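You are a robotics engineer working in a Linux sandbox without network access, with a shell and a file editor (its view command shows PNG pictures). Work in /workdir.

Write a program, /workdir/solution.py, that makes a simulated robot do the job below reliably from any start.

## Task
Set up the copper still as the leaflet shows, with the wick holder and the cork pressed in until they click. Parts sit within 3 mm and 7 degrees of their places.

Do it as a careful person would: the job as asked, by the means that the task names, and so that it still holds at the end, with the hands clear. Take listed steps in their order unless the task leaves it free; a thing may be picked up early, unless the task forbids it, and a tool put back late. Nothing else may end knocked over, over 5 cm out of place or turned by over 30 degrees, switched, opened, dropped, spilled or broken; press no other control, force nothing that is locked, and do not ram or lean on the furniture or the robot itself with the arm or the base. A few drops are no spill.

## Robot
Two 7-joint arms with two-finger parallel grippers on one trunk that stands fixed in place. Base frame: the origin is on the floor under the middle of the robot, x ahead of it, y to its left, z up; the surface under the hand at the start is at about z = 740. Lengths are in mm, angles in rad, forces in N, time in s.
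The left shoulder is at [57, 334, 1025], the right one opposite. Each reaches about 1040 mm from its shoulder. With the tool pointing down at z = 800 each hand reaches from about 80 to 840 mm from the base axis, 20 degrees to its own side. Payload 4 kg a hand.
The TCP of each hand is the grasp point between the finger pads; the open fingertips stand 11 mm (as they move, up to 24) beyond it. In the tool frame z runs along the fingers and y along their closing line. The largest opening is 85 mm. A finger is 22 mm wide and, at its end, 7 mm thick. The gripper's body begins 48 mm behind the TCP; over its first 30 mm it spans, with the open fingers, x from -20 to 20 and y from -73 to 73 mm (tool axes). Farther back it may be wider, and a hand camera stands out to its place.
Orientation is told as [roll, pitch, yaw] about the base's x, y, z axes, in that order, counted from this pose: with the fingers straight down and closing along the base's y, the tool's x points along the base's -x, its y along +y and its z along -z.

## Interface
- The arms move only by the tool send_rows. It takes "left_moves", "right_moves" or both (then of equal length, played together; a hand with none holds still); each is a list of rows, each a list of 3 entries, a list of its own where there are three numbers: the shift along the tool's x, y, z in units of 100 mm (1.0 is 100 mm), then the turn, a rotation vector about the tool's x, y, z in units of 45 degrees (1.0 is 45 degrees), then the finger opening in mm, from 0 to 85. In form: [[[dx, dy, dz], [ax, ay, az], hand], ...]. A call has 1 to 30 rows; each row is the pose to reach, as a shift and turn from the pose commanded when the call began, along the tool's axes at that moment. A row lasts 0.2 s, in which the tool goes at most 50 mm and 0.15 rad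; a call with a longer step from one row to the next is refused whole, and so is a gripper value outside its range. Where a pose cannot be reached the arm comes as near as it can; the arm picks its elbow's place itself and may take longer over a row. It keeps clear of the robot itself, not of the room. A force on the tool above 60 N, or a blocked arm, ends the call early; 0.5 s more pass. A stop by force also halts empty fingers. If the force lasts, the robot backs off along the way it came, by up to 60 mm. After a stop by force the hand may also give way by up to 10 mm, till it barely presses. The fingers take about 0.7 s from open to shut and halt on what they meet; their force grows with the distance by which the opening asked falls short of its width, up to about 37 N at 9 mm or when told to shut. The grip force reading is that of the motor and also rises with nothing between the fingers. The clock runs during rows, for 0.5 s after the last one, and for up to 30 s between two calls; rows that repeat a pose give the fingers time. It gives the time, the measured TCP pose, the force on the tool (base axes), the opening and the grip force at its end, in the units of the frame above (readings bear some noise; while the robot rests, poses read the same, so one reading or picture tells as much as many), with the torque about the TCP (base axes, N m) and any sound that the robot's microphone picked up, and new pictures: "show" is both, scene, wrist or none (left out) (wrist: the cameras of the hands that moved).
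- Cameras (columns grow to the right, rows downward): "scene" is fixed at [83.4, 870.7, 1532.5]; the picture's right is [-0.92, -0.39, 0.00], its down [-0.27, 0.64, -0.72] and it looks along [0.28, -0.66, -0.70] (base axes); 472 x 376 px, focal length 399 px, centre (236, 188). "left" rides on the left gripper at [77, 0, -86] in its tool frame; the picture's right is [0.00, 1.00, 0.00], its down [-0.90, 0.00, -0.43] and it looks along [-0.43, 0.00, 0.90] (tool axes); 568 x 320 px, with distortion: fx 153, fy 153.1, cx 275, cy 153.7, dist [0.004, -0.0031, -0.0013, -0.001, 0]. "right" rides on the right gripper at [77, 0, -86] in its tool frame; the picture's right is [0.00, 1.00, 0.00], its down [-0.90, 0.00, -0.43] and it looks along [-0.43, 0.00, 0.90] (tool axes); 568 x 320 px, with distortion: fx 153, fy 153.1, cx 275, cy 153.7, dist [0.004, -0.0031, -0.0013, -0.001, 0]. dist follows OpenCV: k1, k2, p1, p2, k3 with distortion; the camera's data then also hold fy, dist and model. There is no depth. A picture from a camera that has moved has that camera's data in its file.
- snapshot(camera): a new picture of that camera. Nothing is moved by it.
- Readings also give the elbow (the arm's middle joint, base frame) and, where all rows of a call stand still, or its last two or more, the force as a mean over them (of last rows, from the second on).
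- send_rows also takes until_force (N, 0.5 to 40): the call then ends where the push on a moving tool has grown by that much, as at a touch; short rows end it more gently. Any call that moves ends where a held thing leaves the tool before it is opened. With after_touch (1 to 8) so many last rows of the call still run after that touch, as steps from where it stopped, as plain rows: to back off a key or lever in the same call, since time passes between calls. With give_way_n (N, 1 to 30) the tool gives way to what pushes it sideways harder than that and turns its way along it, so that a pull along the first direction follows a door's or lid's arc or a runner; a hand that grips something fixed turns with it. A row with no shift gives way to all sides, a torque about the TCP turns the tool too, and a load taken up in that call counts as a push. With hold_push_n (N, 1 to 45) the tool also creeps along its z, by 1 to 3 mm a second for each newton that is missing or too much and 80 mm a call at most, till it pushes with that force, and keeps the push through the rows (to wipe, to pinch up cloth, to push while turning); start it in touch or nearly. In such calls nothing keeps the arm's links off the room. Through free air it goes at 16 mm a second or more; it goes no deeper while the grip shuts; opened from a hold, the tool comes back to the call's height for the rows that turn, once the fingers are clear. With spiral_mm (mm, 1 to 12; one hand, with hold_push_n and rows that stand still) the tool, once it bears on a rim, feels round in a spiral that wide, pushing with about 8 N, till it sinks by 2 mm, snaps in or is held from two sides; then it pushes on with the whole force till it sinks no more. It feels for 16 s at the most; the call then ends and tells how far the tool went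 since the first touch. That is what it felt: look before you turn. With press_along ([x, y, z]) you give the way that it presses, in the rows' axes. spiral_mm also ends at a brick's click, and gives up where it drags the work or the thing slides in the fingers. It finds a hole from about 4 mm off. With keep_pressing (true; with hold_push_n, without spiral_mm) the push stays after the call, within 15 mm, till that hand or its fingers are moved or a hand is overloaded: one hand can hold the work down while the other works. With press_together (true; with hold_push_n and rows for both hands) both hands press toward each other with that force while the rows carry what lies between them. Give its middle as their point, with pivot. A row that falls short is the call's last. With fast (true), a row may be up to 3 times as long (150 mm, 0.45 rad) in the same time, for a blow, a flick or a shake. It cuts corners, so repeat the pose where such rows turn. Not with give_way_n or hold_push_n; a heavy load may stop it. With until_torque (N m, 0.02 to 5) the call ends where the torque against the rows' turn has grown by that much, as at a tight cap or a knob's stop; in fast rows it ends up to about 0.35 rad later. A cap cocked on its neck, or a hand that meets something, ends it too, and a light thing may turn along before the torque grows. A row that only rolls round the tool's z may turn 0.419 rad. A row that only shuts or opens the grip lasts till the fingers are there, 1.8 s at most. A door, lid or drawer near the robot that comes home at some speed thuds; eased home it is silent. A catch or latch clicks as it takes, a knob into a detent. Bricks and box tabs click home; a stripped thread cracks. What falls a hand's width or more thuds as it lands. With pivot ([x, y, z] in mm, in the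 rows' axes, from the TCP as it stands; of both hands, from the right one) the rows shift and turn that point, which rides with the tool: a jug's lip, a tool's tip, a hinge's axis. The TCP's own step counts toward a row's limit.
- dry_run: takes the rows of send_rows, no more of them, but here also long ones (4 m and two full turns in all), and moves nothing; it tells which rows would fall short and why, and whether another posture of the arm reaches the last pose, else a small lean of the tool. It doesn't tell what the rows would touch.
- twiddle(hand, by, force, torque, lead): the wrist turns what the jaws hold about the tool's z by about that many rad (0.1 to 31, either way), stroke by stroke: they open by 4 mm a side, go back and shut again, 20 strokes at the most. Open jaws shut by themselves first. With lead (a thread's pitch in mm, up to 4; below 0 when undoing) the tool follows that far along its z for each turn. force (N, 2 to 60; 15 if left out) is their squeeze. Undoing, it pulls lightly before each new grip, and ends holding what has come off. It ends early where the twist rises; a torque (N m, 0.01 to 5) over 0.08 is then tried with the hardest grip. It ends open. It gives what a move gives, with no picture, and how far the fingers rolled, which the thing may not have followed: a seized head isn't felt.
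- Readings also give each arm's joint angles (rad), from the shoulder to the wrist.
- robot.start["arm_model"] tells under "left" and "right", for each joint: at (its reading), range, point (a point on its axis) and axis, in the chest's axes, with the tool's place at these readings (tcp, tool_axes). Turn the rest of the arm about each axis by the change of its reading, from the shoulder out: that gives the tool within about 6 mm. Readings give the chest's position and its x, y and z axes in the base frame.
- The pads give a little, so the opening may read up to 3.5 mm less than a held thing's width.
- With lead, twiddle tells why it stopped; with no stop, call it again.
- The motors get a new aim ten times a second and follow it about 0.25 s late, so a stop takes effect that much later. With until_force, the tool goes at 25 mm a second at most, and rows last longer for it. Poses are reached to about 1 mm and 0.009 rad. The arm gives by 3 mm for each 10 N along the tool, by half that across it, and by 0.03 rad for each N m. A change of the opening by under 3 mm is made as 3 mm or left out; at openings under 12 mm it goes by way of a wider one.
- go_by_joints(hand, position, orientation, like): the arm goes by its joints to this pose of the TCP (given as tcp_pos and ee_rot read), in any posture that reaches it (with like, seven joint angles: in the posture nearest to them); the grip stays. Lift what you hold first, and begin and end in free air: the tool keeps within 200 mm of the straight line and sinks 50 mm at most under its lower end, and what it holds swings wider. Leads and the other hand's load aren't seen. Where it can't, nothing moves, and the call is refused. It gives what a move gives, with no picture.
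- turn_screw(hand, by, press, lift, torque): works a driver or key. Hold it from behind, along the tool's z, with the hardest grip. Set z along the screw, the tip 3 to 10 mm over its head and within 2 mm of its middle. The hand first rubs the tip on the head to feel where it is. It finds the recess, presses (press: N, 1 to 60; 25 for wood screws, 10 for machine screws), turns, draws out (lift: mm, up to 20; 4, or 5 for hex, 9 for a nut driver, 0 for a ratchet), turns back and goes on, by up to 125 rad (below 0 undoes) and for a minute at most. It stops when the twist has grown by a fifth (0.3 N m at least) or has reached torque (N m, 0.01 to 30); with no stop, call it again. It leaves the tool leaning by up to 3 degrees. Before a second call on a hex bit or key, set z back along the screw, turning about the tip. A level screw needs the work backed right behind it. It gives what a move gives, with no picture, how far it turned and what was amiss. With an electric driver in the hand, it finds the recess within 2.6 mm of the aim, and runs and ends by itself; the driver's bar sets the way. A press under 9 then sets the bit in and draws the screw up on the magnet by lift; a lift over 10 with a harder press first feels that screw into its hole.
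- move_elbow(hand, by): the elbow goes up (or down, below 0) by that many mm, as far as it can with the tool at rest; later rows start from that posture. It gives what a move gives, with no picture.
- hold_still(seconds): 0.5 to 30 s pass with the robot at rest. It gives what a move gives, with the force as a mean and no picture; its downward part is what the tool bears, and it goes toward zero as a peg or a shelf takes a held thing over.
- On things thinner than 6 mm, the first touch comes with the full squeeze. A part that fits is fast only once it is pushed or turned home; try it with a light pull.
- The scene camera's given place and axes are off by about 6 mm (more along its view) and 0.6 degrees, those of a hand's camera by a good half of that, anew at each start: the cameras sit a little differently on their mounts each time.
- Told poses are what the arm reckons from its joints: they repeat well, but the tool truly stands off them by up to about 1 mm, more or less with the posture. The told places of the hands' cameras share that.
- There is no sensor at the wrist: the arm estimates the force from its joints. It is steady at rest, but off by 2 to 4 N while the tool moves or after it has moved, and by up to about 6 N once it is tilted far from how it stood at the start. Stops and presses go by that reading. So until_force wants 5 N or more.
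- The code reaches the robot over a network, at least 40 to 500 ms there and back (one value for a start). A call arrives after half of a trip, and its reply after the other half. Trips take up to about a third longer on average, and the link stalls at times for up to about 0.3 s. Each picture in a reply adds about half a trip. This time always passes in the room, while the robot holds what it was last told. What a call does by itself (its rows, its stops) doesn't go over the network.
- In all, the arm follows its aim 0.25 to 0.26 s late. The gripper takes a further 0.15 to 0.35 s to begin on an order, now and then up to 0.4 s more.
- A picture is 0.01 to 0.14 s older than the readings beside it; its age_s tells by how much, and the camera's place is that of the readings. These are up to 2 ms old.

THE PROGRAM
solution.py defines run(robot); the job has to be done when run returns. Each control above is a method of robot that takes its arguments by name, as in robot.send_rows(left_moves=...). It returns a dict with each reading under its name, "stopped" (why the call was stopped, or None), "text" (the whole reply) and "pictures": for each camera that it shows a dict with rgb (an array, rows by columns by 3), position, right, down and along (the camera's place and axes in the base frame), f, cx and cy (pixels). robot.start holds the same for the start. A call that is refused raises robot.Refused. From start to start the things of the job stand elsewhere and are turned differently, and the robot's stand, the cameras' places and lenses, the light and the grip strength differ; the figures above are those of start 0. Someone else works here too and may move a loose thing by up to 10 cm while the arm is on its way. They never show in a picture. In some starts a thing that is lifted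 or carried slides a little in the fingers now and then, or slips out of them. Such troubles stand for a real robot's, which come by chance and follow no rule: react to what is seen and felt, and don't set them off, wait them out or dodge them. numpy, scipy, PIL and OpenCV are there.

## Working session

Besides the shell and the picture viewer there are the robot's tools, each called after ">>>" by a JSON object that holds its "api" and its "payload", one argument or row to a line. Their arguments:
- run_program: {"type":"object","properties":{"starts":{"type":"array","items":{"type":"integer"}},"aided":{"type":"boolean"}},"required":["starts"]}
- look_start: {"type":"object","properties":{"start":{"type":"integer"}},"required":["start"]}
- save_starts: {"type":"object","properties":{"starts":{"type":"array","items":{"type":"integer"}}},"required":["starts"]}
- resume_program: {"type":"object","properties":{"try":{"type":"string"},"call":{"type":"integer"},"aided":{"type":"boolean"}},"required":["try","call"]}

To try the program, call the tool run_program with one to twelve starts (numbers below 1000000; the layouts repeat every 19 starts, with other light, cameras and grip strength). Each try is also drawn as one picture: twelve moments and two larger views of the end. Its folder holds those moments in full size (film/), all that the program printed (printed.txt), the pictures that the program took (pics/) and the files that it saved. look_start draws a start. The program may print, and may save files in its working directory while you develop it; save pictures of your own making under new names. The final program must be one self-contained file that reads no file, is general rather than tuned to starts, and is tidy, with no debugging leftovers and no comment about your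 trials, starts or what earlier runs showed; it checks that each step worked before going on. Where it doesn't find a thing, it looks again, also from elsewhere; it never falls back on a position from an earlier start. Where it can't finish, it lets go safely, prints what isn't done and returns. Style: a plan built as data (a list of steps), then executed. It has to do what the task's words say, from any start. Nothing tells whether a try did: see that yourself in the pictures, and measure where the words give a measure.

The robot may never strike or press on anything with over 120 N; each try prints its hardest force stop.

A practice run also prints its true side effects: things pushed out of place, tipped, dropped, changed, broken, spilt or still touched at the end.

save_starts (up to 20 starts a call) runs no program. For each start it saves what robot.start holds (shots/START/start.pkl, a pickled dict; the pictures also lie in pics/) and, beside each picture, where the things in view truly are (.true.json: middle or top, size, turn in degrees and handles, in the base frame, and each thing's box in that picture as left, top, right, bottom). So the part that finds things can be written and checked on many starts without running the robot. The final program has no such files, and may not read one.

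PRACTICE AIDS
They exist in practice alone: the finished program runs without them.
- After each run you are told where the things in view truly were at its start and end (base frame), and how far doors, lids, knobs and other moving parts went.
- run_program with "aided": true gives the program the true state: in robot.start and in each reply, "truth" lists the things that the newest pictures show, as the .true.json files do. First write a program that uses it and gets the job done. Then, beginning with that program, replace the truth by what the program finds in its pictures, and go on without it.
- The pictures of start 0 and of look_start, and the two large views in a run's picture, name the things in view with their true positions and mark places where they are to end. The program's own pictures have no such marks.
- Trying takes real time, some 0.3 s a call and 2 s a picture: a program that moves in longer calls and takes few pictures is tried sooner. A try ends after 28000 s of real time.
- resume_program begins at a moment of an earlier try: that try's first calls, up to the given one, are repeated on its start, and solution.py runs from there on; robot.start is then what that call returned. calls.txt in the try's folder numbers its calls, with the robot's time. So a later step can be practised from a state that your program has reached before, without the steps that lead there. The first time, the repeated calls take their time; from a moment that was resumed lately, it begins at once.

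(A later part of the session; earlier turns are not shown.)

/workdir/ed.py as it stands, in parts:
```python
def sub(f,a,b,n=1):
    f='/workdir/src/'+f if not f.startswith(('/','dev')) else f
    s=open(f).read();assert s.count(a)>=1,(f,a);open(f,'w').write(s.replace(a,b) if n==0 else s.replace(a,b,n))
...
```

```bash
cd /workdir && grep -v '# DEV$' src/85_build.py
```

```text
# ---------------------------------------------------------------- handling the parts

PROUD = 3.0      # how far a part that has not clicked yet stands above its seat, roughly


def mouth_of(thing):
    """The piece of a thing that takes the next part, and the middle of its top in the thing's frame."""
    piece = PIPE_HEAD if thing.shape is PIPE else thing.shape
    return piece, np.r_[piece.lathes[0].origin[:2], piece.points[:, 2].max()]


class Builder(Crew):
    """Carries out the steps of the plan."""

    def __init__(self, robot):
        super().__init__(robot)
        self.plan = None      # the newest transfer
        self.relayed = set()      # the parts that have been set down on their way
        self.shaken = []      # the fitted parts that another one has got stuck on

    def nominal(self, name):
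        return self.room.things["board"].pose @ pose(next(step.seat for step in PLAN if step.part == name))

    # -- looking closely

    def sight(self, thing, shape, shots, turns, span):
        """Corrects a thing's pose by pictures of it or of a piece of it; tells whether it shows there."""
        place, support = fit_widely(shape, thing.pose, shots, self.others(thing), turns, span)
        if support > 0.3:
            thing.put(place)
        return support > 0.3

    def sight_board(self, hand, shot):
        board = self.room.things["board"]
        place, support = max((fit(BOARD, board.pose, [shot], (slack, slack, 2, 0, 0, slack / 300),
                                  self.others(board), spreads)
                              for slack, spreads in ((3, NARROW), (8, (9, *WIDE)))), key=itemgetter(1))
        if support < 0.3:
            self.find_board(hand)
            raise Trouble("the board has been moved")
        self.move_board(place)

    def mind_neighbours(self, shot):
        self.take_stock([shot])
        if self.room.missing:
            raise Trouble(f"the {' and the '.join(self.room.missing)} got out of place")

    def locate(self, hand, thing, facing):
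        """Looks at a loose thing and its neighbours from close above, and corrects its pose."""
        top = np.r_[thing.middle[:2], thing.body.high[2]]
        shots = [hand.look_at(top, 110 + thing.shape.reach / 2, slant, facing) for slant in (0.0, 0.55)]
        if not self.sight(thing, thing.shape, shots, KINDS[thing.name].period_at(thing.pose) > 0, 6):
            self.lose(thing)
        self.mind_neighbours(shots[0])

    def measure(self, hand, step, facing):
        """The pose in which a part fits the things that are to take it, as this hand's camera sees them."""
        if "board" in step.onto:
            shot = hand.look_at(carry(self.room.things["board"].pose, (*step.seat[:2], 25)), 140, 0.0, facing)
            self.sight_board(hand, shot)
            self.mind_neighbours(shot)
            return self.nominal(step.part)
        should, are = [], []
        for parent in (self.room.things[name] for name in step.onto):
            piece, mouth = mouth_of(parent)
            shot = hand.look_at(carry(parent.pose, mouth), 140, 0.0, facing)
            self.sight_board(hand, shot)
            self.mind_neighbours(shot)
            if not self.sight(parent, piece, [shot], False, 3):
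                self.inspect(hand, parent)
            should.append(carry(self.nominal(parent.name), mouth) * (1, 1, 0))
            are.append(carry(parent.pose, mouth) * (1, 1, 0))
        centre, off = np.mean(should, 0), np.mean(are, 0) - np.mean(should, 0)
        yaw = np.cross(should - centre, np.subtract(are, should))[:, 2].sum() / (np.square(should - centre).sum() + 1)
        return moved(self.nominal(step.part), np.r_[off, UP * yaw], centre)

    def inspect(self, hand, thing, proud=0.0):
        """Makes sure that a thing sits where it was fitted, or stands proud of there by so much,
        if need be from more sides; corrects its pose."""
        hand.take_turn()
        shots, turns = [hand.look()], KINDS[thing.name].period > 0
        for slant, yaw, enough in ((0.0, 0.0, 0.5), (0.6, 1.5, 0.48), (0.6, -1.5, 0.42)):
            top = np.r_[thing.middle[:2], thing.body.high[2]]
            shots.append(hand.look_at(top, 125, slant, heading_of(shots[0].tool) + yaw))
            if not slant:
                self.sight_board(hand, shots[-1])
            for slack, spreads in ((2, NARROW), (4, WIDE)):
                place, support = fit(thing.shape, shifted(thing.pose, UP * proud), shots,
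                                     (slack, slack, 2, 0.04, 0.04, slack / 40 * turns), self.others(thing), spreads)
                off = carry(place, thing.shape.middle) - thing.middle
                if support > enough and np.hypot(*off[:2]) < 3.5 and abs(off[2] - proud) < 5 and tilt_of(place) < 0.09:
                    thing.put(pose(thing.pose[:3, 3] + off * (1, 1, 0), yaw=yaw_of(place)))
                    return
        self.fitted.remove(thing.name)
        thing.put(place)
        if support < enough:
            self.lose(thing)
        raise Trouble(f"the {thing.name} does not sit in its place")

    # -- taking

    def hold_out(self, thing, plan):
        """One hand takes a part and holds it upright in the air, where the other one has a good look at it."""
        hand = plan.hand
        self.pick(thing, plan)
        hand.travel(plan.end.place @ inverse(hand.hold))
        hand.stand_by()
        shots = [hand.other.look_at(thing.middle, 150, slant, hand.side * yaw)
                 for slant, yaw in ((0.7, 0.4), (0.7, 1.6), (0, 1))]
        starts = [thing.pose, hand.pose @ inverse(plan.hold.tool)]
        starts += [start @ pose((x, 0, z)) for start in starts for x in (-7, 7) for z in (-7, 7)]
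        starts += [moved(start, np.r_[0, 0, 0, hand.pose[:3, 1] * swing], carry(start, plan.hold.pivot))
                   for start in starts[:2] for swing in np.arange(-0.6, 0.7, 0.1)]
        place, support = max((fit(thing.shape, start, shots, (4, 4, 4, 0.15, 0.15, 0.15), self.others(thing), WIDE)
                              for start in starts), key=itemgetter(1))
        if support < 0.3:
            raise Trouble(f"the {thing.name} does not show in the {hand.name} hand")
        thing.put(place)

    def outline_way(self, thing, step):
        """The next transfer that brings a thing toward its seat, and whether it gets there with it.  A part that
        has fallen over is stood up first if it can stand; one that can't be turned so far is turned part way,
        and the pipe, which lies too flat for that, goes from hand to hand."""
        kind, tilt, here = KINDS[thing.name], tilt_of(thing.pose), Site(self.room, thing, thing.pose)
        if kind.stands and tilt > 0.1:
            there, direct = None, plan_tipping(self.hands, thing, here, np.arange(0, 0.7 * kind.brink, 0.3), 12)
        else:
            there = Site(self.room, thing, shifted(self.nominal(step.part), UP * step.drop), step.depth + 28)
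            direct = plan_transfer(self.hands, here, there, 12)
        offer = (not direct and thing.shape is PIPE and 0.1 < tilt < 2.4
                 and plan_handover(self.hands, thing, here, there, 24))
        if offer:
            self.hold_out(thing, offer)
            way = direct = plan_transfer([offer.hand.other], Site(self.room, thing, thing.pose), there, 20)
        else:
            awkward = not direct or direct.start.cost > 2 and thing.name not in self.relayed
            way = (awkward and plan_relay(self.hands, thing, here, there, direct.cost + 1 if direct else 22) or direct
                   or plan_tipping(self.hands, thing, here, np.arange(0.6, tilt - 0.4, 0.3), 18))
        if not way:
            raise Trouble(f"there is no way to take the {thing.name}")
        return way, bool(there) and way is direct

    def choose(self, thing, step):
        """The same, but planned on close views of both its ends."""
        rough, final = self.outline_way(thing, step)
        hand, end = rough.hand, rough.end.place
        if final:
            end = shifted(self.measure(hand, step, heading_of(end @ rough.hold.tool)), UP * step.drop)
        self.locate(hand, thing, heading_of(rough.start.place @ rough.hold.tool))
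        plan = plan_transfer([hand], Site(self.room, thing, thing.pose),
                             Site(self.room, thing, end, step.depth + 28 if final else 50), 25)
        if not plan:
            raise Trouble(f"the {thing.name} lies otherwise than it seemed")
        return plan, final

    def pick(self, thing, plan):
        hand, hold, place = plan.hand, plan.hold, plan.start.place
        tool, hand.opening = place @ hold.tool, plan.start.opening
        hand.travel(hand.clear_above(tool, 20))
        seen, support = fit(thing.shape, place, [hand.look()], 3 * ON_TABLE, self.others(thing))
        if support < 0.2 or np.linalg.norm(seen[:3, 3] - place[:3, 3]) > 4:
            self.lose(thing)
            raise Trouble(f"the {thing.name} has been moved")
        if hand.feel_to(tool, 5, 9) > 2.5:
            hand.rise()
            self.lose(thing)
            raise Trouble(f"the fingers met something on their way to the {thing.name}")
        hand.grip(0)
        if not -4.5 < hand.gap - hold.width < 3:
            hand.grip(plan.start.opening)
            hand.rise()
            self.lose(thing)
            raise Trouble(f"the fingers did not get the {thing.name}")
        planned, seen = inverse(hold.tool), inverse(hand.pose) @ shifted(place, (seen - place)[:3, 3] / 2)
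        miss = np.r_[carry(seen, hold.pivot) - carry(planned, hold.pivot),
                     turn_vector(seen[:3, :3] @ planned[:3, :3].T)]
        hand.hold = moved(planned, miss * (1, 0, 1, 0, 1, 0), carry(planned, hold.pivot))      # the pads align the rest
        hand.load = self.room.things.pop(thing.name, thing)
        self.haunts.setdefault(thing.name, [place, self.nominal(thing.name)])
        self.unracked.add(thing.name)
        self.plan = plan
        if hand.other.load:
            hand.other.give_way()
        hand.rise()
        self.follow_slip(hand, hand.look())

    def follow_slip(self, hand, shot):
        """Corrects how the load sits in the fingers if a picture shows that it has slid; tells whether it has."""
        thing, plan = hand.load, self.plan
        pull = shot.tool[:3, :3] @ -(plan.start.place @ plan.hold.tool)[2, :3]
        place = slip_of(shot, thing.shape, thing.pose, plan.hold.pivot, pull)
        if place is None:
            return False
        swung = not np.allclose(place[:3, :3], thing.pose[:3, :3])
        thing.put(place)
        hand.hold = inverse(shot.tool) @ place
        if swung:
            raise Trouble(f"the {thing.name} has swung in the fingers")
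        return True

    # -- setting down

    def bring_over(self, hand, place, height):
        """Holds the load above a place, by a height at least; returns the tool's pose for that place."""
        thing = hand.load
        for _ in range(3):
            hand.travel(hand.clear_above(place @ inverse(hand.hold), height))
            shot = hand.look()
            if not self.follow_slip(hand, shot):
                break
        seen = seat_in_fingers(shot, thing.shape, thing.pose, self.plan.hold.pivot, KINDS[thing.name].wide)
        hand.hold = inverse(shot.tool) @ seen
        return place @ inverse(hand.hold)

    def lower(self, hand, tool, depth, enough, bearable, beyond=5):
        """Lowers the load into what takes it by a depth, till it touches down or the tool is beyond its pose.
        Where that isn't near enough to the pose it is coaxed on, and where it isn't even bearable
        the way in is felt for.  Returns how far above the pose it ends."""
        hand.feel_to(shifted(tool, UP * (depth + 3)), 5, 9)
        left = hand.feel_to(shifted(tool, -UP * beyond), 1.3, 6) - beyond
        for remedy, above in ((hand.push, enough), (hand.wiggle, enough), (partial(hand.push, spiral_mm=4), bearable)):
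            if depth and left > above:
                remedy()
                left = hand.pose[2, 3] - tool[2, 3]
        return left

    def let_go(self, hand, berth):
        thing, hand.load = hand.load, None
        thing.put(berth.place)
        self.room.add(thing)
        hand.grip(berth.opening)
        hand.rise()

    def set_down(self, hand, berth):
        """Leaves the load at a place on the table or in a rack.  The fingers open wide if it may topple."""
        depth = 10 * (carry(berth.place, hand.load.shape.points)[:, 2].min() > TABLE + 5)
        tool = self.bring_over(hand, berth.place, 15)
        self.lower(hand, tool, depth, 2.5, 4)
        self.let_go(hand, replace(berth, opening=85) if tilt_of(berth.place) > 0.1 and hand.has_room(tool, 85)
                    else berth)

    def put_back(self, hand):
        """Leaves the load where it was taken or, if that can't be, on an open spot; as it hangs if it has swung."""
        hand.take_turn()
        thing, start = hand.load, self.plan.start
        swung = np.linalg.norm(turn_vector((self.plan.hold.tool @ hand.hold)[:3, :3])) > 0.25
        lay, spots = carry(start.place, thing.shape.points), free_spots(self.room, thing)
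        places = [start.place] if lay[:, 2].min() < TABLE + 25 and not swung else []
        for way, spot, yaw in itertools.product([thing.pose] if swung else [start.place, thing.pose], spots, range(6)):
            place = pose(rotation=turn(UP * yaw) @ way[:3, :3])
            points = carry(place, thing.shape.points)
            places.append(shifted(place, np.r_[spot - points.mean(0)[:2], TABLE - points[:, 2].min()]))
        for place in places:
            tool = place @ inverse(hand.hold)
            if hand.has_room(tool, start.opening) and hand.route(hand.clear_above(tool, 15), 10):
                self.set_down(hand, replace(start, place=place))
                return
        raise Trouble(f"there is no place for the {thing.name}")

    # -- fitting

    def insert(self, hand, step, berth):
        """Brings the load into its seat and, if it is one that clicks, tries to press it home at once."""
        thing, tool = hand.load, self.bring_over(hand, berth.place, step.depth + 4)
        if not hand.has_room(shifted(tool, UP * 2 * step.clicks), berth.opening):
            raise Trouble(f"the {step.part} has slid too far in the fingers")
        enough, bearable = (5.0, step.depth - 1.5) if step.clicks else np.minimum((2.5, 7), 0.55 * step.depth)
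        left = self.lower(hand, tool, step.depth, enough, bearable, 0 if step.drop else 5)
        if left > bearable:
            self.shaken += step.onto
            raise Trouble(f"the {step.part} does not go in")
        if step.clicks:
            hand.bear_down(32, left + 4)
        off = (self.nominal(step.part) - berth.place)[:3, 3] * (1, 1, 0)
        off = unit(off) * min(np.linalg.norm(off), 2.5)
        if np.linalg.norm(off) > 0.5:      # so that the play of the joints does not add up
            hand.send([shifted(hand.aim, off)] * 2)
        self.fitted.append(thing.name)
        self.let_go(hand, replace(berth, place=shifted(berth.place, off - UP * step.drop)))

    def press(self, hand, thing):
        """Pushes a part home with the fingertips, which shut a little above its shoulder."""
        shoulder, hand.opening = carry(thing.pose, KINDS[thing.name].grips[0].end), 24
        for lean, yaw in itertools.product((0, 0.2, -0.2, 0.4, -0.4),
                                           np.array([0, 1, -1, 2, -2, 3, -3, 4, -4, 6]) * np.pi / 6):
            axes, height = tool_axes(heading_of(hand.aim) + yaw + hand.failures, lean), 7.5 + 8 * abs(lean)
            tool = pose(shoulder + UP * height - axes[:, 2] * fingertip(0), axes)
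            if hand.ease(hand.chain.posture(shifted(tool, UP * 20))) > LEEWAY + 0.1 and hand.has_room(tool, 24):
                break
        else:
            raise Trouble(f"the {thing.name} is out of reach")
        hand.travel(hand.clear_above(tool, 15))
        if hand.feel_to(tool, 3, 7) < 2:
            hand.grip(0)
            hand.bear_down(42, height + 2)
            hand.grip(24)
        hand.rise()

    def fetch(self, step):
        """Brings a part into its seat, or else to where it can be taken better."""
        thing = self.room.things[step.part]
        if tilt_of(thing.pose) > 0.1:
            self.examine(thing)
        if (np.abs(thing.pose - self.nominal(step.part))[:3, 3] < (3, 3, 2)).all() and tilt_of(thing.pose) < 0.09:
            self.fitted.append(thing.name)
            return
        plan, final = self.choose(thing, step)
        self.pick(thing, plan)
        if final:
            self.insert(plan.hand, step, plan.end)
        else:
            self.relayed.add(thing.name)
            self.set_down(plan.hand, plan.end)

    def confirm(self, step, clicks):
        """Makes sure that a part sits in its seat, and presses it home if it should have clicked and has not."""
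        hand, thing = self.plan.hand, self.room.things[step.part]
        if step.clicks and self.link.clicks == clicks:
            self.inspect(hand, thing, PROUD)
            self.press(hand, thing)
            if self.link.clicks == clicks:
                raise Trouble(f"the {step.part} does not click")
        self.inspect(hand, thing)

    def set_right(self):
        """After a mishap: frees the hands, finds what has gone astray, and checks what may have been pulled out."""
        for hand in sorted(self.hands, key=lambda hand: not hand.is_busy):
            if hand.is_busy and (hand.adrift or hand.clearance(hand.aim, hand.boxes()) < ROOMY):
                hand.rise()
            if hand.load:
                self.put_back(hand)
        self.seek()
        while self.shaken:
            name = self.shaken.pop()
            if name in self.fitted:
                self.inspect(self.plan.hand, self.room.things[name])

    def carry_out(self, step):
        trouble, clicks = Trouble(f"the {step.part} does not get to its place"), self.link.clicks
        for hand in self.hands:
            hand.failures = 0
        for _ in range(ATTEMPTS):
            try:
                self.set_right()
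                for earlier in PLAN[:PLAN.index(step)]:
                    if earlier.part not in self.fitted:
                        self.carry_out(earlier)
                if step.part not in self.room.things:
                    self.room.missing[self.rack_of(step.part)], self.room.floor = None, TABLE + TALLEST
                    self.seek()
                if step.part not in self.room.things:
                    trouble = Trouble(f"the {step.part} is not to be found")
                    break
                if step.part not in self.fitted:
                    self.fetch(step)
                if step.part in self.fitted:
                    return self.confirm(step, clicks)
            except Trouble as reason:
                trouble = reason
                for hand in self.hands:
                    hand.failures += not hand.is_parked
                print(f"Fitting the {step.part}: {reason}.")
        raise trouble

    def withdraw(self):
        """Puts down what a hand still holds and takes both away from the table."""
        for hand in sorted(self.hands, key=lambda hand: not hand.is_busy) if self.room else ():
            for action in (lambda: hand.is_busy and hand.rise(), lambda: hand.load and self.put_back(hand), hand.park):
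                with contextlib.suppress(Trouble):
                    action()


def run(robot):
    builder = Builder(robot)
    try:
        builder.survey()
        for step in PLAN:
            builder.carry_out(step)
        print("The still is set up.")
    except Trouble as reason:
        print(f"Given up, as {reason}. Not fitted:",
              ", ".join(step.part for step in PLAN if step.part not in builder.fitted))
    finally:
        builder.withdraw()
```

```bash
cd /workdir && grep -v '# DEV$' src/80_plan.py; cat ed.py; cat t24.py
```

```text
# ---------------------------------------------------------------- the plan

@dataclass(frozen=True)
class Step:
    """A part, the things that take it, where its origin ends on the board, and how deep the hand brings it
    into them.  drop: how far it slides on by itself, where the fingers have no room to follow."""
    part: str
    onto: tuple
    seat: tuple
    depth: float
    clicks: bool = False
    drop: float = 0.0


ATTEMPTS = 12      # at each step

PLAN = [
    Step("lamp", ("board",), (BOILER_X, 0, 18), 3.5),
    Step("flask", ("board",), (COOLER_X, 0, 18), 3.5),
    Step("wick holder", ("lamp",), (BOILER_X, 0, 37), 8, clicks=True),
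    Step("funnel", ("flask",), (COOLER_X, 0, 56), 12),
    *[Step(leg, ("board",), tuple(socket), 12) for leg, socket in zip(LEGS, thirds(52, BOILER_X, 20))],
    Step("trivet", ("board", *LEGS), (BOILER_X, 0, 72), 12),
    Step("tripod", ("board",), (COOLER_X, 0, 18), 8),
    Step("boiler", ("trivet",), (BOILER_X, 0, 76), 8),
    Step("can", ("tripod",), (COOLER_X, 0, 102), 8),
    Step("sieve", ("boiler",), (BOILER_X, 0, 131), 14),
    Step("coil", ("can",), (COOLER_X, 0, 92), 12, drop=8),
    Step("column", ("boiler",), (BOILER_X, 0, 135), 10),
    Step("lid", ("coil",), (COOLER_X, 0, 190), 28),
    Step("basket", ("column",), (BOILER_X, 0, 153), 38),
    Step("dome", ("column",), (BOILER_X, 0, 181), 10),
    Step("pipe", ("dome", "coil"), (5, 0, 209), 10),
    Step("cork", ("pipe",), (BOILER_X, 0, 258), 9, clicks=True),
    Step("thermometer", ("cork",), (BOILER_X, 0, 258), 22)]
def sub(f,a,b,n=1):
    f='/workdir/src/'+f if not f.startswith(('/','dev')) else f
    s=open(f).read();assert s.count(a)>=1,(f,a);open(f,'w').write(s.replace(a,b) if n==0 else s.replace(a,b,n))
def cut(f,a,b,new):
    f='/workdir/src/'+f
    s=open(f).read();i=s.index(a);j=s.index(b,i+1) if b else len(s);open(f,'w').write(s[:i]+new+s[j:])
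# dry run of motion on the fake robot (no vision)
from t20 import *
import vt,fake,t20
G=Builder.carry_out.__globals__
G['fit']=lambda shape,place,*a,**k:(place,.7);G['fit_widely']=lambda shape,place,*a,**k:(place,.7);G['home_in']=lambda kind,place,*a,**k:(.7,place);G['slip_of']=lambda *a:None;G['gone_from']=lambda *a:False
G['Shot']=lambda pic,tool,gap,mount,h:type('S',(),{'tool':tool})
def settle(kind,P):
    sh=kind.shape;c=carry(P,sh.centre)
    if any(abs(r[2,:3]-P[2,:3]).max()<.02 for r in kind.rests) or not kind.period and any(abs(tilt_of(r)-tilt_of(P))<.02 for r in kind.rests): return P
    if kind.period: 
        if tilt_of(P)<kind.brink: r=kind.rests[0]
        else: r=min(kind.rests[1:],key=lambda r:abs(tilt_of(r)-tilt_of(P)))
    else:
        t=tilt_of(P);h=lambda t:carry(tipped(sh,t),sh.centre)[2];d=.02 if h(t+.02)<h(t) else -.02
        while h(t+d)<h(t): t+=d
        r=min(kind.rests,key=lambda r:abs(tilt_of(r)-t))
    Q=pose(yaw=np.arctan2(P[1,2],P[0,2])-np.arctan2(r[1,2],r[0,2]))@r
    return shifted(Q,np.r_[(c-carry(Q,sh.centre))[:2],TABLE])
G['lie_of']=lambda kind,places,*a:(.7,settle(kind,places[0]))
def nt(*a,**k):
    if len(a)>1 and str(a[1])=="not found": return
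    if a[0]=='STEP': nt.s=a[1]
    if a[0]=='plan': nt.log.append(f"{a[1]}[{a[3].sum():.1f} {a[5][0]:.0f}/{a[5][1]:.0f} w{a[7]:.0f}]")
    if a[0]=='plan' and nt.loud and (a[1] and nt.s!='wick holder' or nt.s=='coil' or a[3].sum()>6): print('  ',nt.s,nt.log[-1])
    if a[0]=='TROUBLE':
        import traceback;e=a[1];nt.n+=1;nt.log.append(str(e))
        if nt.loud: print('  ',nt.s,*a[1:],[(x.name,x.lineno) for x in traceback.extract_tb(e.__traceback__)][2:] if isinstance(e,Exception) else '')
    if nt.n>getattr(nt,"most",2): raise KeyError
nt.loud=True;nt.log=[]
G['note']=nt
G['said']=lambda r:''
def prep(k):
    f,c=setup(k);c.__class__=Builder;c.plan=None;c.relayed=set();c.shaken=[];nt.n=0
    f.r['left_force']=f.r['right_force']=[0,0,0];f.r['stopped']=None;f.r['left_torque']=f.r['right_torque']=[0,0,0]
    for h in c.hands: h.settle_elbow(h.home)
    def pick(thing,plan): f.width=plan.hold.width;Builder.pick(c,thing,plan)
    def lower(hand,tool,depth,enough,bearable,beyond=5): hand.feel_to(tool,5,9);c.link.clicks+=k%2;return 0
    def press(hand,thing): Builder.press(c,hand,thing);c.link.clicks+=1
    c.pick=pick;c.lower=lower;c.press=press
    return f,c
if __name__=='__main__':
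  for k in map(int,sys.argv[1:]):
    f,c=prep(k);t=time.time()
    try:
        for st in PLAN: c.carry_out(st)
        c.withdraw()
    except (Trouble,KeyError) as e: print('  ',st.part,'FAILED',[h.aim[:3,3].round() for h in c.hands])
    print(k,f.n,'calls',round(f.t),'sim s',round(time.time()-t),'cpu','elbow',getattr(f,'elb',0),flush=True)
```

```bash
cd /workdir && grep -n "Refused\|except \|suppress" solution.py; grep -v '# DEV$' src/65_search.py
```

```text
1215:        except self.robot.Refused as reason:
1458:                with contextlib.suppress(Refusal):
1917:                with contextlib.suppress(Trouble):
1980:                    with contextlib.suppress(Trouble):
2656:            except Trouble as reason:
2667:                with contextlib.suppress(Trouble):
2678:    except Trouble as reason:


# ---------------------------------------------------------------- telling the parts apart

ON_TABLE = np.array([1, 1, 0, 0, 0, 0])
TURNING = np.array([0, 0, 0, 0, 0, 1])
FAINT, LIKELY, SURE, PLAIN = 0.22, 0.33, 0.45, 0.68      # qualities of a match


def home_in(kind, place, shots, hiders, leans=False):
    """From a rough place of a part that rests, or else leans, to the true one, as (quality up to 1, pose)."""
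    shape, turns = kind.shape, kind.period_at(place) > 0
    shots = best_views(shots, carry(place, shape.points), 3)
    suits, place = slide(shape, place, shots, 6 + shape.reach / 4, hiders)
    if suits < 0.15:
        return 0.0, place
    if turns:
        centre = carry(place, shape.centre)
        place = max((slide(shape, moved(place, TURNING * yaw * min(0.3, 12 / shape.reach), centre), shots, 5, hiders)
                     for yaw in (-1, -0.5, 0, 0.5, 1)), key=first)[1]
    slack = 4 * ON_TABLE + 0.15 * TURNING * turns + leans * np.array([0, 0, 6, 0.2, 0.2, 0])
    place, support = fit(shape, place, shots, slack, hiders, (4, 3) * leans + (2.5, 2, 1.5, 1, 1))
    return (support + slide(shape, place, shots, 0, hiders)[0]) / 2, place


def fit_widely(shape, place, shots, hiders, turns, span):
    """Fits a shape to pictures, the first from above.  As like edges lie side by side, it also starts from turns
    and from shifts by up to the span.  Returns the pose, at the height that it had, and the share of edges that fit."""
    middle = carry(place, shape.middle)

    def tried(start):
        found, support = fit(shape, start, shots, (3, 3, 2, 0, 0, 0.1 * turns), hiders)
        ray = carry(found, shape.middle) - shots[0].eye      # a picture tells the way better than the distance
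        level = shifted(found, ray / ray[2] * (place - found)[2, 3])
        far = np.linalg.norm(carry(level, shape.middle) - middle)
        return support + 0.3 * slide(shape, found, shots, 0, hiders)[0] - 0.06 * far / span, level, support

    ring = [np.array([np.cos(a), np.sin(a), 0, 0, 0, 0]) for a in np.arange(6) * np.pi / 3]
    twists = [TURNING * yaw * min(0.2, 9 / shape.reach) for yaw in (-3, -2, -1, 1, 2, 3) if turns]
    best = tried(place)
    for motions in ([span * way for way in ring], twists, [span / 2 * way for way in ring], twists[2:4]):
        start = best[1]
        best = max([best, *(tried(moved(start, motion, carry(start, shape.centre))) for motion in motions)], key=first)
    return best[1:]


def top_at(spot, things):
    """How high these things reach round a spot."""
    points = np.vstack([thing.body.points for thing in things])
    return points[np.linalg.norm((points - spot)[:, :2], axis=1) < 32, 2].max(initial=TABLE)


def grounds_at(spot, reach, things):
    """The heights that a part of this reach may lie on with its centre at a spot: the table's,
    a wooden block's or that of what stands there."""
    if spot[2] > TABLE + 25 + reach:
        return [top_at(spot, things)]
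    for thing in wooden_and_other(things)[0]:
        block, local = thing.shape.blocks[0], carry(inverse(thing.pose), spot)
        outside = np.maximum(block.low - local, local - block.high)[:2].max()
        if outside < reach / 2:
            return [TABLE + block.high[2]] + [TABLE] * bool(outside > 0)
    return [TABLE]


def poses_at(kind, rests, spot, shots, hiders, count=3):
    """The few ways of resting with its centre near a spot that suit the pictures best."""
    shots, tried = best_views(shots, spot + kind.shape.points - kind.shape.centre, 2), []
    for rest, ground in itertools.product(rests, grounds_at(spot, kind.shape.reach, hiders)):
        for yaw in np.arange(0, kind.period_at(rest) + 0.01, min(0.55, 20 / kind.shape.reach)):
            place = pose(yaw=yaw) @ rest
            place[:3, 3] += np.r_[(spot - carry(place, kind.shape.centre))[:2], ground]
            tried.append(slide(kind.shape, place, shots, 6 + kind.shape.reach / 3, hiders))
            if len(tried) > 3 and max(tried, key=first)[0] < 0:
                break
    return [place for _, place in sorted(tried, key=first)[-count:]]


def guesses_for(name, kind, evidence, shots, hiders, anyhow=False):
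    """Places where a part may be, in one of its usual rests or else anyhow, as (quality, thing)."""
    places, rests = [], kind.rests if anyhow else kind.usual
    for rest in rests:
        places += [place for score, place in evidence.matches(kind.shape, rest, kind.period_at(rest), 3)
                   if score > 0.04]
    spots = []
    for centre in [carry(place, kind.shape.centre) for place in places] + evidence.spots(2 + anyhow):
        if all(np.linalg.norm((centre - spot)[:2]) > max(12, kind.shape.reach / 2) for spot in spots):
            spots.append(centre)
    if anyhow or kind.shape.reach < 40 and len(rests) > 1:
        places += [place for spot in spots for place in poses_at(kind, rests, spot, shots, hiders)]
    else:
        places += [moved(place, TURNING * np.pi, carry(place, kind.shape.centre))
                   for place in places if kind.period_at(place) > THIRD]
    fits = [home_in(kind, place, shots, hiders) for place in places]
    guesses = [(quality, Thing(name, kind.shape, place)) for quality, place in fits
               if quality > (FAINT if anyhow else LIKELY)]
    taken = wooden_and_other(hiders)[1] if anyhow else hiders
    return [guess for guess in guesses if not any(overlap(guess[1], other) for other in taken)]


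class Silhouettes:
    """What stands out in a shape's colours round a spot, on a coarse grid for each picture, to try many poses on."""

    def __init__(self, shape, spot, shots, hiders):
        self.shape, self.spot, self.views = shape, spot, []
        self.points = np.random.default_rng(0).permutation(np.c_[shape.points, np.ones(len(shape.points))])[:500].T
        cell = max(np.sqrt(len(shape.points) / 110), 1.2)
        self.side = side = int((2.4 * shape.reach + 24) / cell)
        grid = np.stack(np.meshgrid(*[(np.arange(2 * side) + 0.5) / 2] * 2, [1.0]), -1).reshape(-1, 3)
        for shot in shots:
            way, scale = unit(spot - shot.eye), np.linalg.norm(spot - shot.eye) / cell
            lens = np.array([[scale, 0, side / 2], [0, scale, side / 2], [0, 0, 1]]) @ [*across(way), way]
            rays = unit(grid @ np.linalg.inv(lens).T)
            clear, plain, depths = standing_out(shot, shape, rays, hiders)
            shares = np.c_[clear * plain, clear].reshape(side, 2, side, 2, 2).mean((1, 3))
            shares[[0, -1]] = shares[:, [0, -1]] = 0
            depths = (depths * (rays @ way)).reshape(side, 2, side, 2).max((1, 3)).ravel() + 1.5
            self.views.append((lens @ np.c_[np.eye(3), -shot.eye],
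                               np.float32(shares.reshape(-1, 2)), np.float32(depths)))

    def scores(self, places):
        """For each pose, how far the shape's silhouettes coincide with what stands out."""
        both, either = 0.0, 1.0
        for matrix, shares, depths in self.views:
            flat = np.float32(matrix @ places) @ np.float32(self.points)
            u, v = np.moveaxis((flat[:, :2] / flat[:, 2:]).astype(np.int32).clip(0, self.side - 1), 1, 0)
            covered = np.zeros((len(places), len(shares)), np.float32)
            cells = v * self.side + u
            np.put_along_axis(covered, cells * (flat[:, 2] < depths[cells]), 1, 1)
            shared, solid = (covered @ shares).T
            both, either = both + shared, either + solid + shares[:, 0].sum() - shared
        return both / either

    def search(self, starts, count, litter=8):
        """The few poses that coincide best, bred by ever smaller changes from some starts and many chance ones."""
        chance, centre = np.random.default_rng(0), self.shape.centre
        places = np.array([*starts, *(pose(self.spot - r @ centre, r) for r in Rotation.random(240, 0).as_matrix())])
        for size in np.geomspace(1, 0.06, 24):
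            tried = np.repeat(places, litter, 0)
            changes = size * chance.normal(size=(len(tried), 6)) * chance.uniform(0.2, 1, (len(tried), 1))
            changes[::litter] = 0
            centres = tried[:, :3] @ np.r_[centre, 1] + changes[:, :3] * (4 + self.shape.reach / 8)
            tried[:, :3, :3] = Rotation.from_rotvec(0.45 * changes[:, 3:]).as_matrix() @ tried[:, :3, :3]
            tried[:, :3, 3] = centres - tried[:, :3, :3] @ centre
            tried[:, 2, 3] += (TABLE - (tried[:, 2] @ self.points).min(1)).clip(0)
            scores = self.scores(tried).reshape(-1, litter)
            best = np.argsort(-scores.max(1))[:max(int(0.88 * len(scores)), 12)]
            places = tried[litter * best + scores[best].argmax(1)]
        return places[:count]


def lie_of(kind, places, shots, hiders):
    """How a part lies that close views show at about the first of these places, as (quality, pose)."""
    shape = kind.shape

    def ranked(starts, leans=False, known=()):
        fits = [home_in(kind, start, shots, hiders, leans) for start in starts]
        fits = [((2 * quality + coincidence(shape, place, shots, hiders)) / 3, place) for quality, place in fits]
        return sorted([*fits, *known], key=first, reverse=True)

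    def edges_on(match):
        found = (edges_near(shot, shape, match[1], 1, hiders)[2:] for shot in shots)
        return sum((trust * np.exp(-0.5 * misses ** 2)) @ plain ** 2 for misses, trust, plain in found)

    spot = carry(places[0], shape.centre)
    resting = ranked([*places, *(place for rest in kind.rests
                                 for place in poses_at(kind, [rest], spot, shots, hiders, 2))])
    quality, place = ranked([moved(place, TURNING * yaw, carry(place, shape.centre))
                             for _, place in resting[:4] for yaw in (0, np.pi)])[0]
    if quality < PLAIN:
        silhouettes = Silhouettes(shape, carry(place, shape.centre) if quality > FAINT else spot, shots, hiders)
        leaning = ranked([place, places[0], *silhouettes.search([place, *places], 5)], True)
        for _ in range(2):
            best = leaning[0][1]
            leaning = ranked([moved(best, np.r_[0, 0, 0, axis * by], carry(best, shape.centre))
                              for axis in best[:3, :2].T for by in (-0.25, 0.25, np.pi)], True, leaning)
        if leaning[0][0] > quality + 0.05:      # of poses that fit alike, the one that explains most is true
            quality, place = max((match for match in leaning if match[0] > leaning[0][0] - 0.03), key=edges_on)
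    if kind.reversible and tilt_of(place) > np.pi / 2:
        return quality, place @ moved(np.eye(4), (0, 0, 0, 0, np.pi, 0), shape.middle * UP)
    return quality, place


def overlap(one, other):
    """Whether the middle of the smaller of two things lies within the larger one, seen from above."""
    small, large = sorted((one, other), key=lambda thing: thing.shape.reach)
    hull = cv2.convexHull(np.ascontiguousarray(large.body.points[:, :2]))
    return cv2.pointPolygonTest(hull, tuple(map(float, small.middle[:2])), True) > -2 - 1.5 * large.margin


def identify(kinds, evidence, shots, known):
    """Finds parts of these named kinds one by one, the surest first; returns them as (quality, thing)."""
    found, guesses, known = [], {}, list(known)
    while True:
        missing = [name for name in kinds if all(name != thing.name for _, thing in found)]
        for name in missing:
            if name not in guesses:
                guesses[name] = guesses_for(name, kinds[name], evidence, shots, known)
        if not any(guesses[name] for name in missing):
            return found
        found.append(max((guess for name in missing for guess in guesses[name]), key=first))
        known.append(found[-1][1])
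        evidence.rule_out(evidence.inside(known[-1].body.points))
        guesses = {name: [guess for guess in guesses[name] if not overlap(guess[1], known[-1])] for name in missing}
        if max((guess[0] for rest in guesses.values() for guess in rest), default=0) < SURE + 0.1:
            guesses = {name: rest for name, rest in guesses.items() if rest and max(rest, key=first)[0] > SURE}


def gone_from(shot, thing, hiders):
    """Whether a picture has a good view of a thing's place and does not show it there."""
    points, way = carry(thing.pose, thing.shape.points[::7]), shot.eye - thing.middle
    if np.linalg.norm(way) > 200 + 5 * thing.shape.reach or unit(way)[2] < 0.6:
        return False
    if (shot.sees(shot.project(points)) & ~hidden(points, shot.eye, hiders)).mean() < 0.7:
        return False
    return slide(thing.shape, thing.pose, [shot], 5, hiders)[0] < 0.05
```

```bash
cd /workdir && grep -v '# DEV$' src/70_survey.py
```

```text
# ---------------------------------------------------------------- getting to know the table

def board_in(evidence, shots):
    """Of the board's likeliest places the one where its edges fit best, as (quality, pose)."""
    found = [(0.0, None)]
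    for score, place in evidence.matches(BOARD, np.eye(4), WHOLE, 4):
        place, support = fit(BOARD, place, shots, 15 * ON_TABLE + 0.1 * TURNING, spreads=(4, 3, 2, 1.5, 1))
        found.append((score + support, place))
    return max(found, key=first)


class Crew:
    """Both hands, and what is known of the room."""

    def __init__(self, robot):
        self.link = Link(robot)
        self.hands = [Hand(self.link, "left"), Hand(self.link, "right")]
        self.hands[0].other, self.hands[1].other = self.hands[::-1]
        self.room = None
        self.fitted = []           # the parts that sit on the board
        self.unracked = set()      # those that have left their racks
        self.doubted = set()       # those that have been given up for lost before
        self.haunts = {}           # for a part, the holes that it may have fallen into
        self.chance = np.random.default_rng(0)

    def others(self, thing):
        return [other for other in self.room.things.values() if other is not thing]

    def nearest(self, point):
        return sorted(self.hands, key=lambda hand: np.linalg.norm(point[:2] - hand.chain.shoulder[:2]))

    def overview(self):
        """Finds the table, the leaflet and the board from high above."""
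        shots = [hand.look() for hand in self.hands]
        for hand in self.hands:
            hand.settle_elbow(hand.home)
            shots.append(hand.look())
        for slant in (0.6, 0.9, 0.3):
            self.know_table(Evidence(shots, (0, -1000), (1400, 1100), 6, 0).table())
            middle = self.room.table.mean(0)
            for hand in self.hands:
                shots.append(hand.look_at(np.r_[middle + (120, 130 * hand.side), TABLE + 60],
                                          450, slant, -0.4 * hand.side))
            evidence = Evidence(shots, (0, -1000), (1400, 1100), 6, 110)
            self.know_table(evidence.table())
            evidence.rule_out(~evidence.inside(self.room.table))
            feet = evidence.matches(LEAFLET_FOOT, pose(yaw=-0.7) @ LEAFLET_REST, 1.4, 14)
            upright, leaflet = max((leaflet_in(shots, place) for _, place in feet), key=first, default=(0.0, None))
            flat, board = board_in(evidence, shots)
            if upright > 0.37 and flat > 0.55:
                self.room.add(Thing("leaflet", LEAFLET, leaflet, 8))
                self.room.add(Thing("board", BOARD, board))
                self.room.floor = TABLE + TALLEST
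                return
        raise Trouble("the board or the leaflet is not to be seen")

    def know_table(self, table):
        if table is None:
            raise Trouble("the table is not to be seen")
        self.room = Room(table)
        for hand in self.hands:
            hand.room = self.room

    def move_board(self, place):
        """The board is at this place, and with it all that sits on it."""
        board, place = self.room.things["board"], pose((*place[:2, 3], TABLE), yaw=yaw_of(place))
        for thing in (self.room.things[name] for name in self.fitted):
            thing.put(place @ inverse(board.pose) @ thing.pose)
        board.put(place)

    def find_board(self, hand):
        """Finds the board anew, from high above."""
        board = self.room.things["board"]
        shots = [hand.look_at(board.middle, 420, slant) for slant in (0.0, 0.5)]
        evidence = Evidence(shots, board.middle[:2] - 330, board.middle[:2] + 330, 6, 110)
        quality, place = board_in(evidence, shots)
        if quality < 0.55:
            raise Trouble("the board is not to be seen")
        self.move_board(place @ pose(yaw=np.pi * (place[:3, 0] @ board.pose[:3, 0] < 0)))

    def calibrate(self, hand):
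        """Corrects how the hand's camera sits, by views of the board from several sides."""
        board = self.room.things["board"]
        for more in (0, 0.3, -0.3):
            bearing = np.arctan2(*(board.middle - hand.chain.shoulder)[1::-1]) + more
            shots = [hand.look_at(board.middle, 210, slant, bearing + hand.side * yaw)
                     for yaw, slant in ((0.6, 0.7), (1.6, 0.15), (3.0, 0.0), (4.4, 0.3), (5.5, 0.55))]
            fits = []
            for flip in (0, np.pi):
                hand.mount.fix = np.eye(4)
                place, support = fit(BOARD, board.pose @ pose(yaw=flip), shots, 10 * ON_TABLE + 0.05 * TURNING,
                                     mount=hand.mount, spreads=(9, 7, 6, 5, 4, 3, 2, 1.5, 1, 1, 0.7))
                fits.append((support, place, hand.mount.fix))
            support, place, hand.mount.fix = max(fits, key=first)
            if support > 0.5:
                self.move_board(place)
                return shots
            hand.mount.fix = np.eye(4)
            self.find_board(hand)
        raise Trouble(f"the {hand.name} camera's views of the board do not agree")

    def scan(self, hand, scatter=0.0):
        """Pictures from above of the hand's half of the table, from places that are scattered by so much."""
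        low, high = self.room.table.min(0), self.room.table.max(0)
        leaflet, shots = self.room.things["leaflet"], []
        for column, y in enumerate((low[1] + high[1]) / 2 + hand.side * np.array([95, 290, 485])):
            for x in (low[0] + np.array([90, 275, 460]))[::1 if column % 2 else -1]:
                target = np.r_[(x, y) + self.chance.uniform(-scatter, scatter, 2), TABLE + 20]
                behind, beside, _ = carry(inverse(pose(leaflet.pose[:3, 3], yaw=yaw_of(leaflet.pose))), target)
                if abs(beside) < 210 and behind > -40:
                    target[0] -= behind + 40
                shots.append(hand.look_at(target, 235))
        return shots

    def recognise(self, shots, anyhow, low=(0, -2000), high=(2000, 2000)):
        """Enters those of the missing things that these pictures show within a stretch of the table:
        in their usual rests, or else lying anyhow, which takes a close look."""
        room, known = self.room, self.room.things.values()
        quality, place = leaflet_in(shots, room.things["leaflet"].pose)
        if quality > 0.42:
            room.things["leaflet"].put(place)
        evidence = Evidence(shots, np.maximum(low, room.table.min(0) - (50, 0)), np.minimum(high, room.table.max(0)),
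                            2.5, TALLEST, known, room.table)
        if not anyhow:
            evidence.rule_out(evidence.inside(room.things["board"].body.points))
        racks = {name: racked(name, self.unracked) for name in room.missing if name in RACKS}
        for _, whole in identify(racks, evidence, shots, known):
            rack, parts = RACKS[whole.name]
            room.add(Thing(whole.name, rack, whole.pose))
            for name in sorted(parts.keys() - self.unracked):
                room.add(Thing(name, KINDS[name].shape, whole.pose @ pose(parts[name])))
        loose = {name: KINDS[name] for name in room.missing if name in KINDS}
        if not anyhow:
            for _, thing in identify(loose, evidence, shots, known):
                room.add(thing)
            return
        guesses, tried = [], []
        for name, kind in loose.items():
            guesses += guesses_for(name, kind, evidence, shots, known, True)
            fits = [home_in(kind, place, shots, known) for place in self.haunts.get(name, ())]
            guesses += [(quality, Thing(name, kind.shape, place)) for quality, place in fits if quality > LIKELY]
        for _, thing in sorted(guesses, key=first, reverse=True):
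            settled = [other for other in tried if other.name == thing.name or other in known]
            if (thing.name in room.missing and len(tried) < 3 * len(loose)
                    and not any(overlap(thing, o) for o in settled)):
                tried.append(thing)
                with contextlib.suppress(Trouble):
                    self.examine(thing)

    def examine(self, thing):
        """Looks at a part from close by and from several sides to tell how it lies."""
        hand, kind = self.nearest(thing.middle)[0], KINDS[thing.name]
        bearing = np.arctan2(*(thing.middle - hand.chain.shoulder)[1::-1]) + self.chance.uniform(-0.4, 0.4)
        shots = [hand.look_at(thing.middle, 110 + thing.shape.reach, slant, bearing + hand.side * yaw)
                 for slant, yaw in ((0.65, 0.7), (0.0, 2.0), (0.65, 3.6))]
        haunts = [place for place in self.haunts.get(thing.name, ())
                  if np.linalg.norm(carry(place, thing.shape.middle) - thing.middle) < thing.shape.reach]
        quality, place = lie_of(kind, [thing.pose, *haunts], shots, self.others(thing))
        if quality < LIKELY + 0.03 or overlap(Thing(thing.name, thing.shape, place), self.room.things["leaflet"]):
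            self.room.lose(thing)
            raise Trouble(f"the {thing.name} is not where it seemed to be")
        thing.put(place)
        self.room.add(thing)

    def rack_of(self, name):
        """The name of the rack that a part still stands in, or else its own."""
        return next((rack for rack, (_, parts) in RACKS.items() if name in parts.keys() - self.unracked), name)

    def lose(self, thing):
        """Gives a thing up for lost; the first time, together with the rack that it stands in."""
        if thing.name in self.doubted:
            self.unracked.add(thing.name)
        self.doubted.add(thing.name)
        whole = self.room.things.get(self.rack_of(thing.name), thing)
        for name in [name for name in self.room.things if self.rack_of(name) == whole.name]:
            del self.room.things[name]
        self.room.lose(whole)

    def take_stock(self, shots):
        """Gives up for lost what one of these pictures shows not to be in its place on the table."""
        for name in [name for name in [*RACKS, *LOOSE] if name not in [*self.fitted, *self.doubted]]:
            thing = self.room.things.get(name)
            if thing and any(gone_from(shot, thing, self.others(thing)) for shot in shots):
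                self.lose(thing)

    def perched(self, name, around):
        """A part as it would stand on top of each stack that it may have fallen onto from some place."""
        board, things = self.room.things["board"], self.room.things.values()
        spots = [np.r_[spot[:2], top_at(spot, things)]
                 for spot in carry(board.pose, [(BOILER_X, 0, 0), (COOLER_X, 0, 0)])]
        return [Thing(name, KINDS[name].shape, pose(spot, board.pose[:3, :3]))
                for spot in sorted(spots, key=lambda spot: np.linalg.norm((spot - around)[:2]))
                if name in KINDS and np.linalg.norm((spot - around)[:2]) < 130 and spot[2] < around[2] + 40]

    def seek(self):
        """Looks for the missing things: round where they were, on top of the stacks there, then all over the table."""
        room = self.room
        lost = [(name, around, self.perched(name, around))
                for name, around in room.missing.items() if around is not None]
        room.perches = [Obstacle([thing.middle], thing.shape.reach + 15) for *_, perched in lost for thing in perched]
        for name, around, perched in lost:
            if name in room.missing:
                hand, bearing = self.nearest(around)[0], self.chance.uniform(0, WHOLE)
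                offsets = [(0, 0, 0), *(turn(UP * bearing) @ offset for offset in thirds(80))]
                shots = [hand.look_at(np.r_[(around + offset)[:2], TABLE + 20], 235) for offset in offsets]
                self.take_stock(shots)
                self.recognise(shots, True, around[:2] - 220, around[:2] + 220)
            for thing in perched:
                if name in room.missing:
                    with contextlib.suppress(Trouble):
                        self.examine(thing)
        for scatter in (30, 60):
            if room.missing:
                self.recognise([shot for hand in self.hands for shot in self.scan(hand, scatter)], True)
        room.missing, room.floor, room.perches = {}, TABLE + 15, []

    def survey(self):
        """Finds all that is on the table."""
        self.overview()
        shots = [shot for hand in self.hands[::-1] for shot in self.calibrate(hand) + self.scan(hand)]
        self.room.missing = dict.fromkeys([*RACKS, *LOOSE])
        self.recognise(shots, False)
        self.take_stock(shots)
```

```bash
cd /workdir && export OMP_NUM_THREADS=1 OPENBLAS_NUM_THREADS=1 && grep -n "except Trouble" -A3 src/85_build.py && python3 - <<'E'
from ed import *
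sub('85_build.py',"PROUD = 3.0      # how far a part that has not clicked yet stands above its seat, roughly\n",
"PROUD = 3.0      # how far a part that has not clicked yet stands above its seat, roughly\nSETBACKS = (Trouble, ValueError, cv2.error)      # the latter two where a picture gives a fit nothing to go by\n")
sub('85_build.py',"except Trouble as reason:","except SETBACKS as reason:",0)
E
./mk.sh dev/e7.py >/dev/null 2>&1; timeout 500 python3 t24.py 9 | grep -v LEEWAY | tail -5; python3 fin.py | grep -v "unused local"; grep -n "SETBACKS" solution.py; python3 -c "import solution; print('ok')"; cp -r src src_026; cp solution.py solution_026.py
```

```text
379:            except Trouble as reason:
380-                trouble = reason
381-                for hand in self.hands:
382-                    hand.failures += not hand.is_parked
--
402:    except Trouble as reason:
403-        print(f"Given up, as {reason}. Not fitted:",
404-              ", ".join(step.part for step in PLAN if step.part not in builder.fitted))
405-    finally:
   coil [4.0 18/72 w18]
9 479 calls 745 sim s 48 cpu elbow 2
2684 lines; long: []
used once: []
[]
2302:SETBACKS = (Trouble, ValueError, cv2.error)      # the latter two where a picture gives a fit nothing to go by
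2657:            except SETBACKS as reason:
2679:    except SETBACKS as reason:
ok
```

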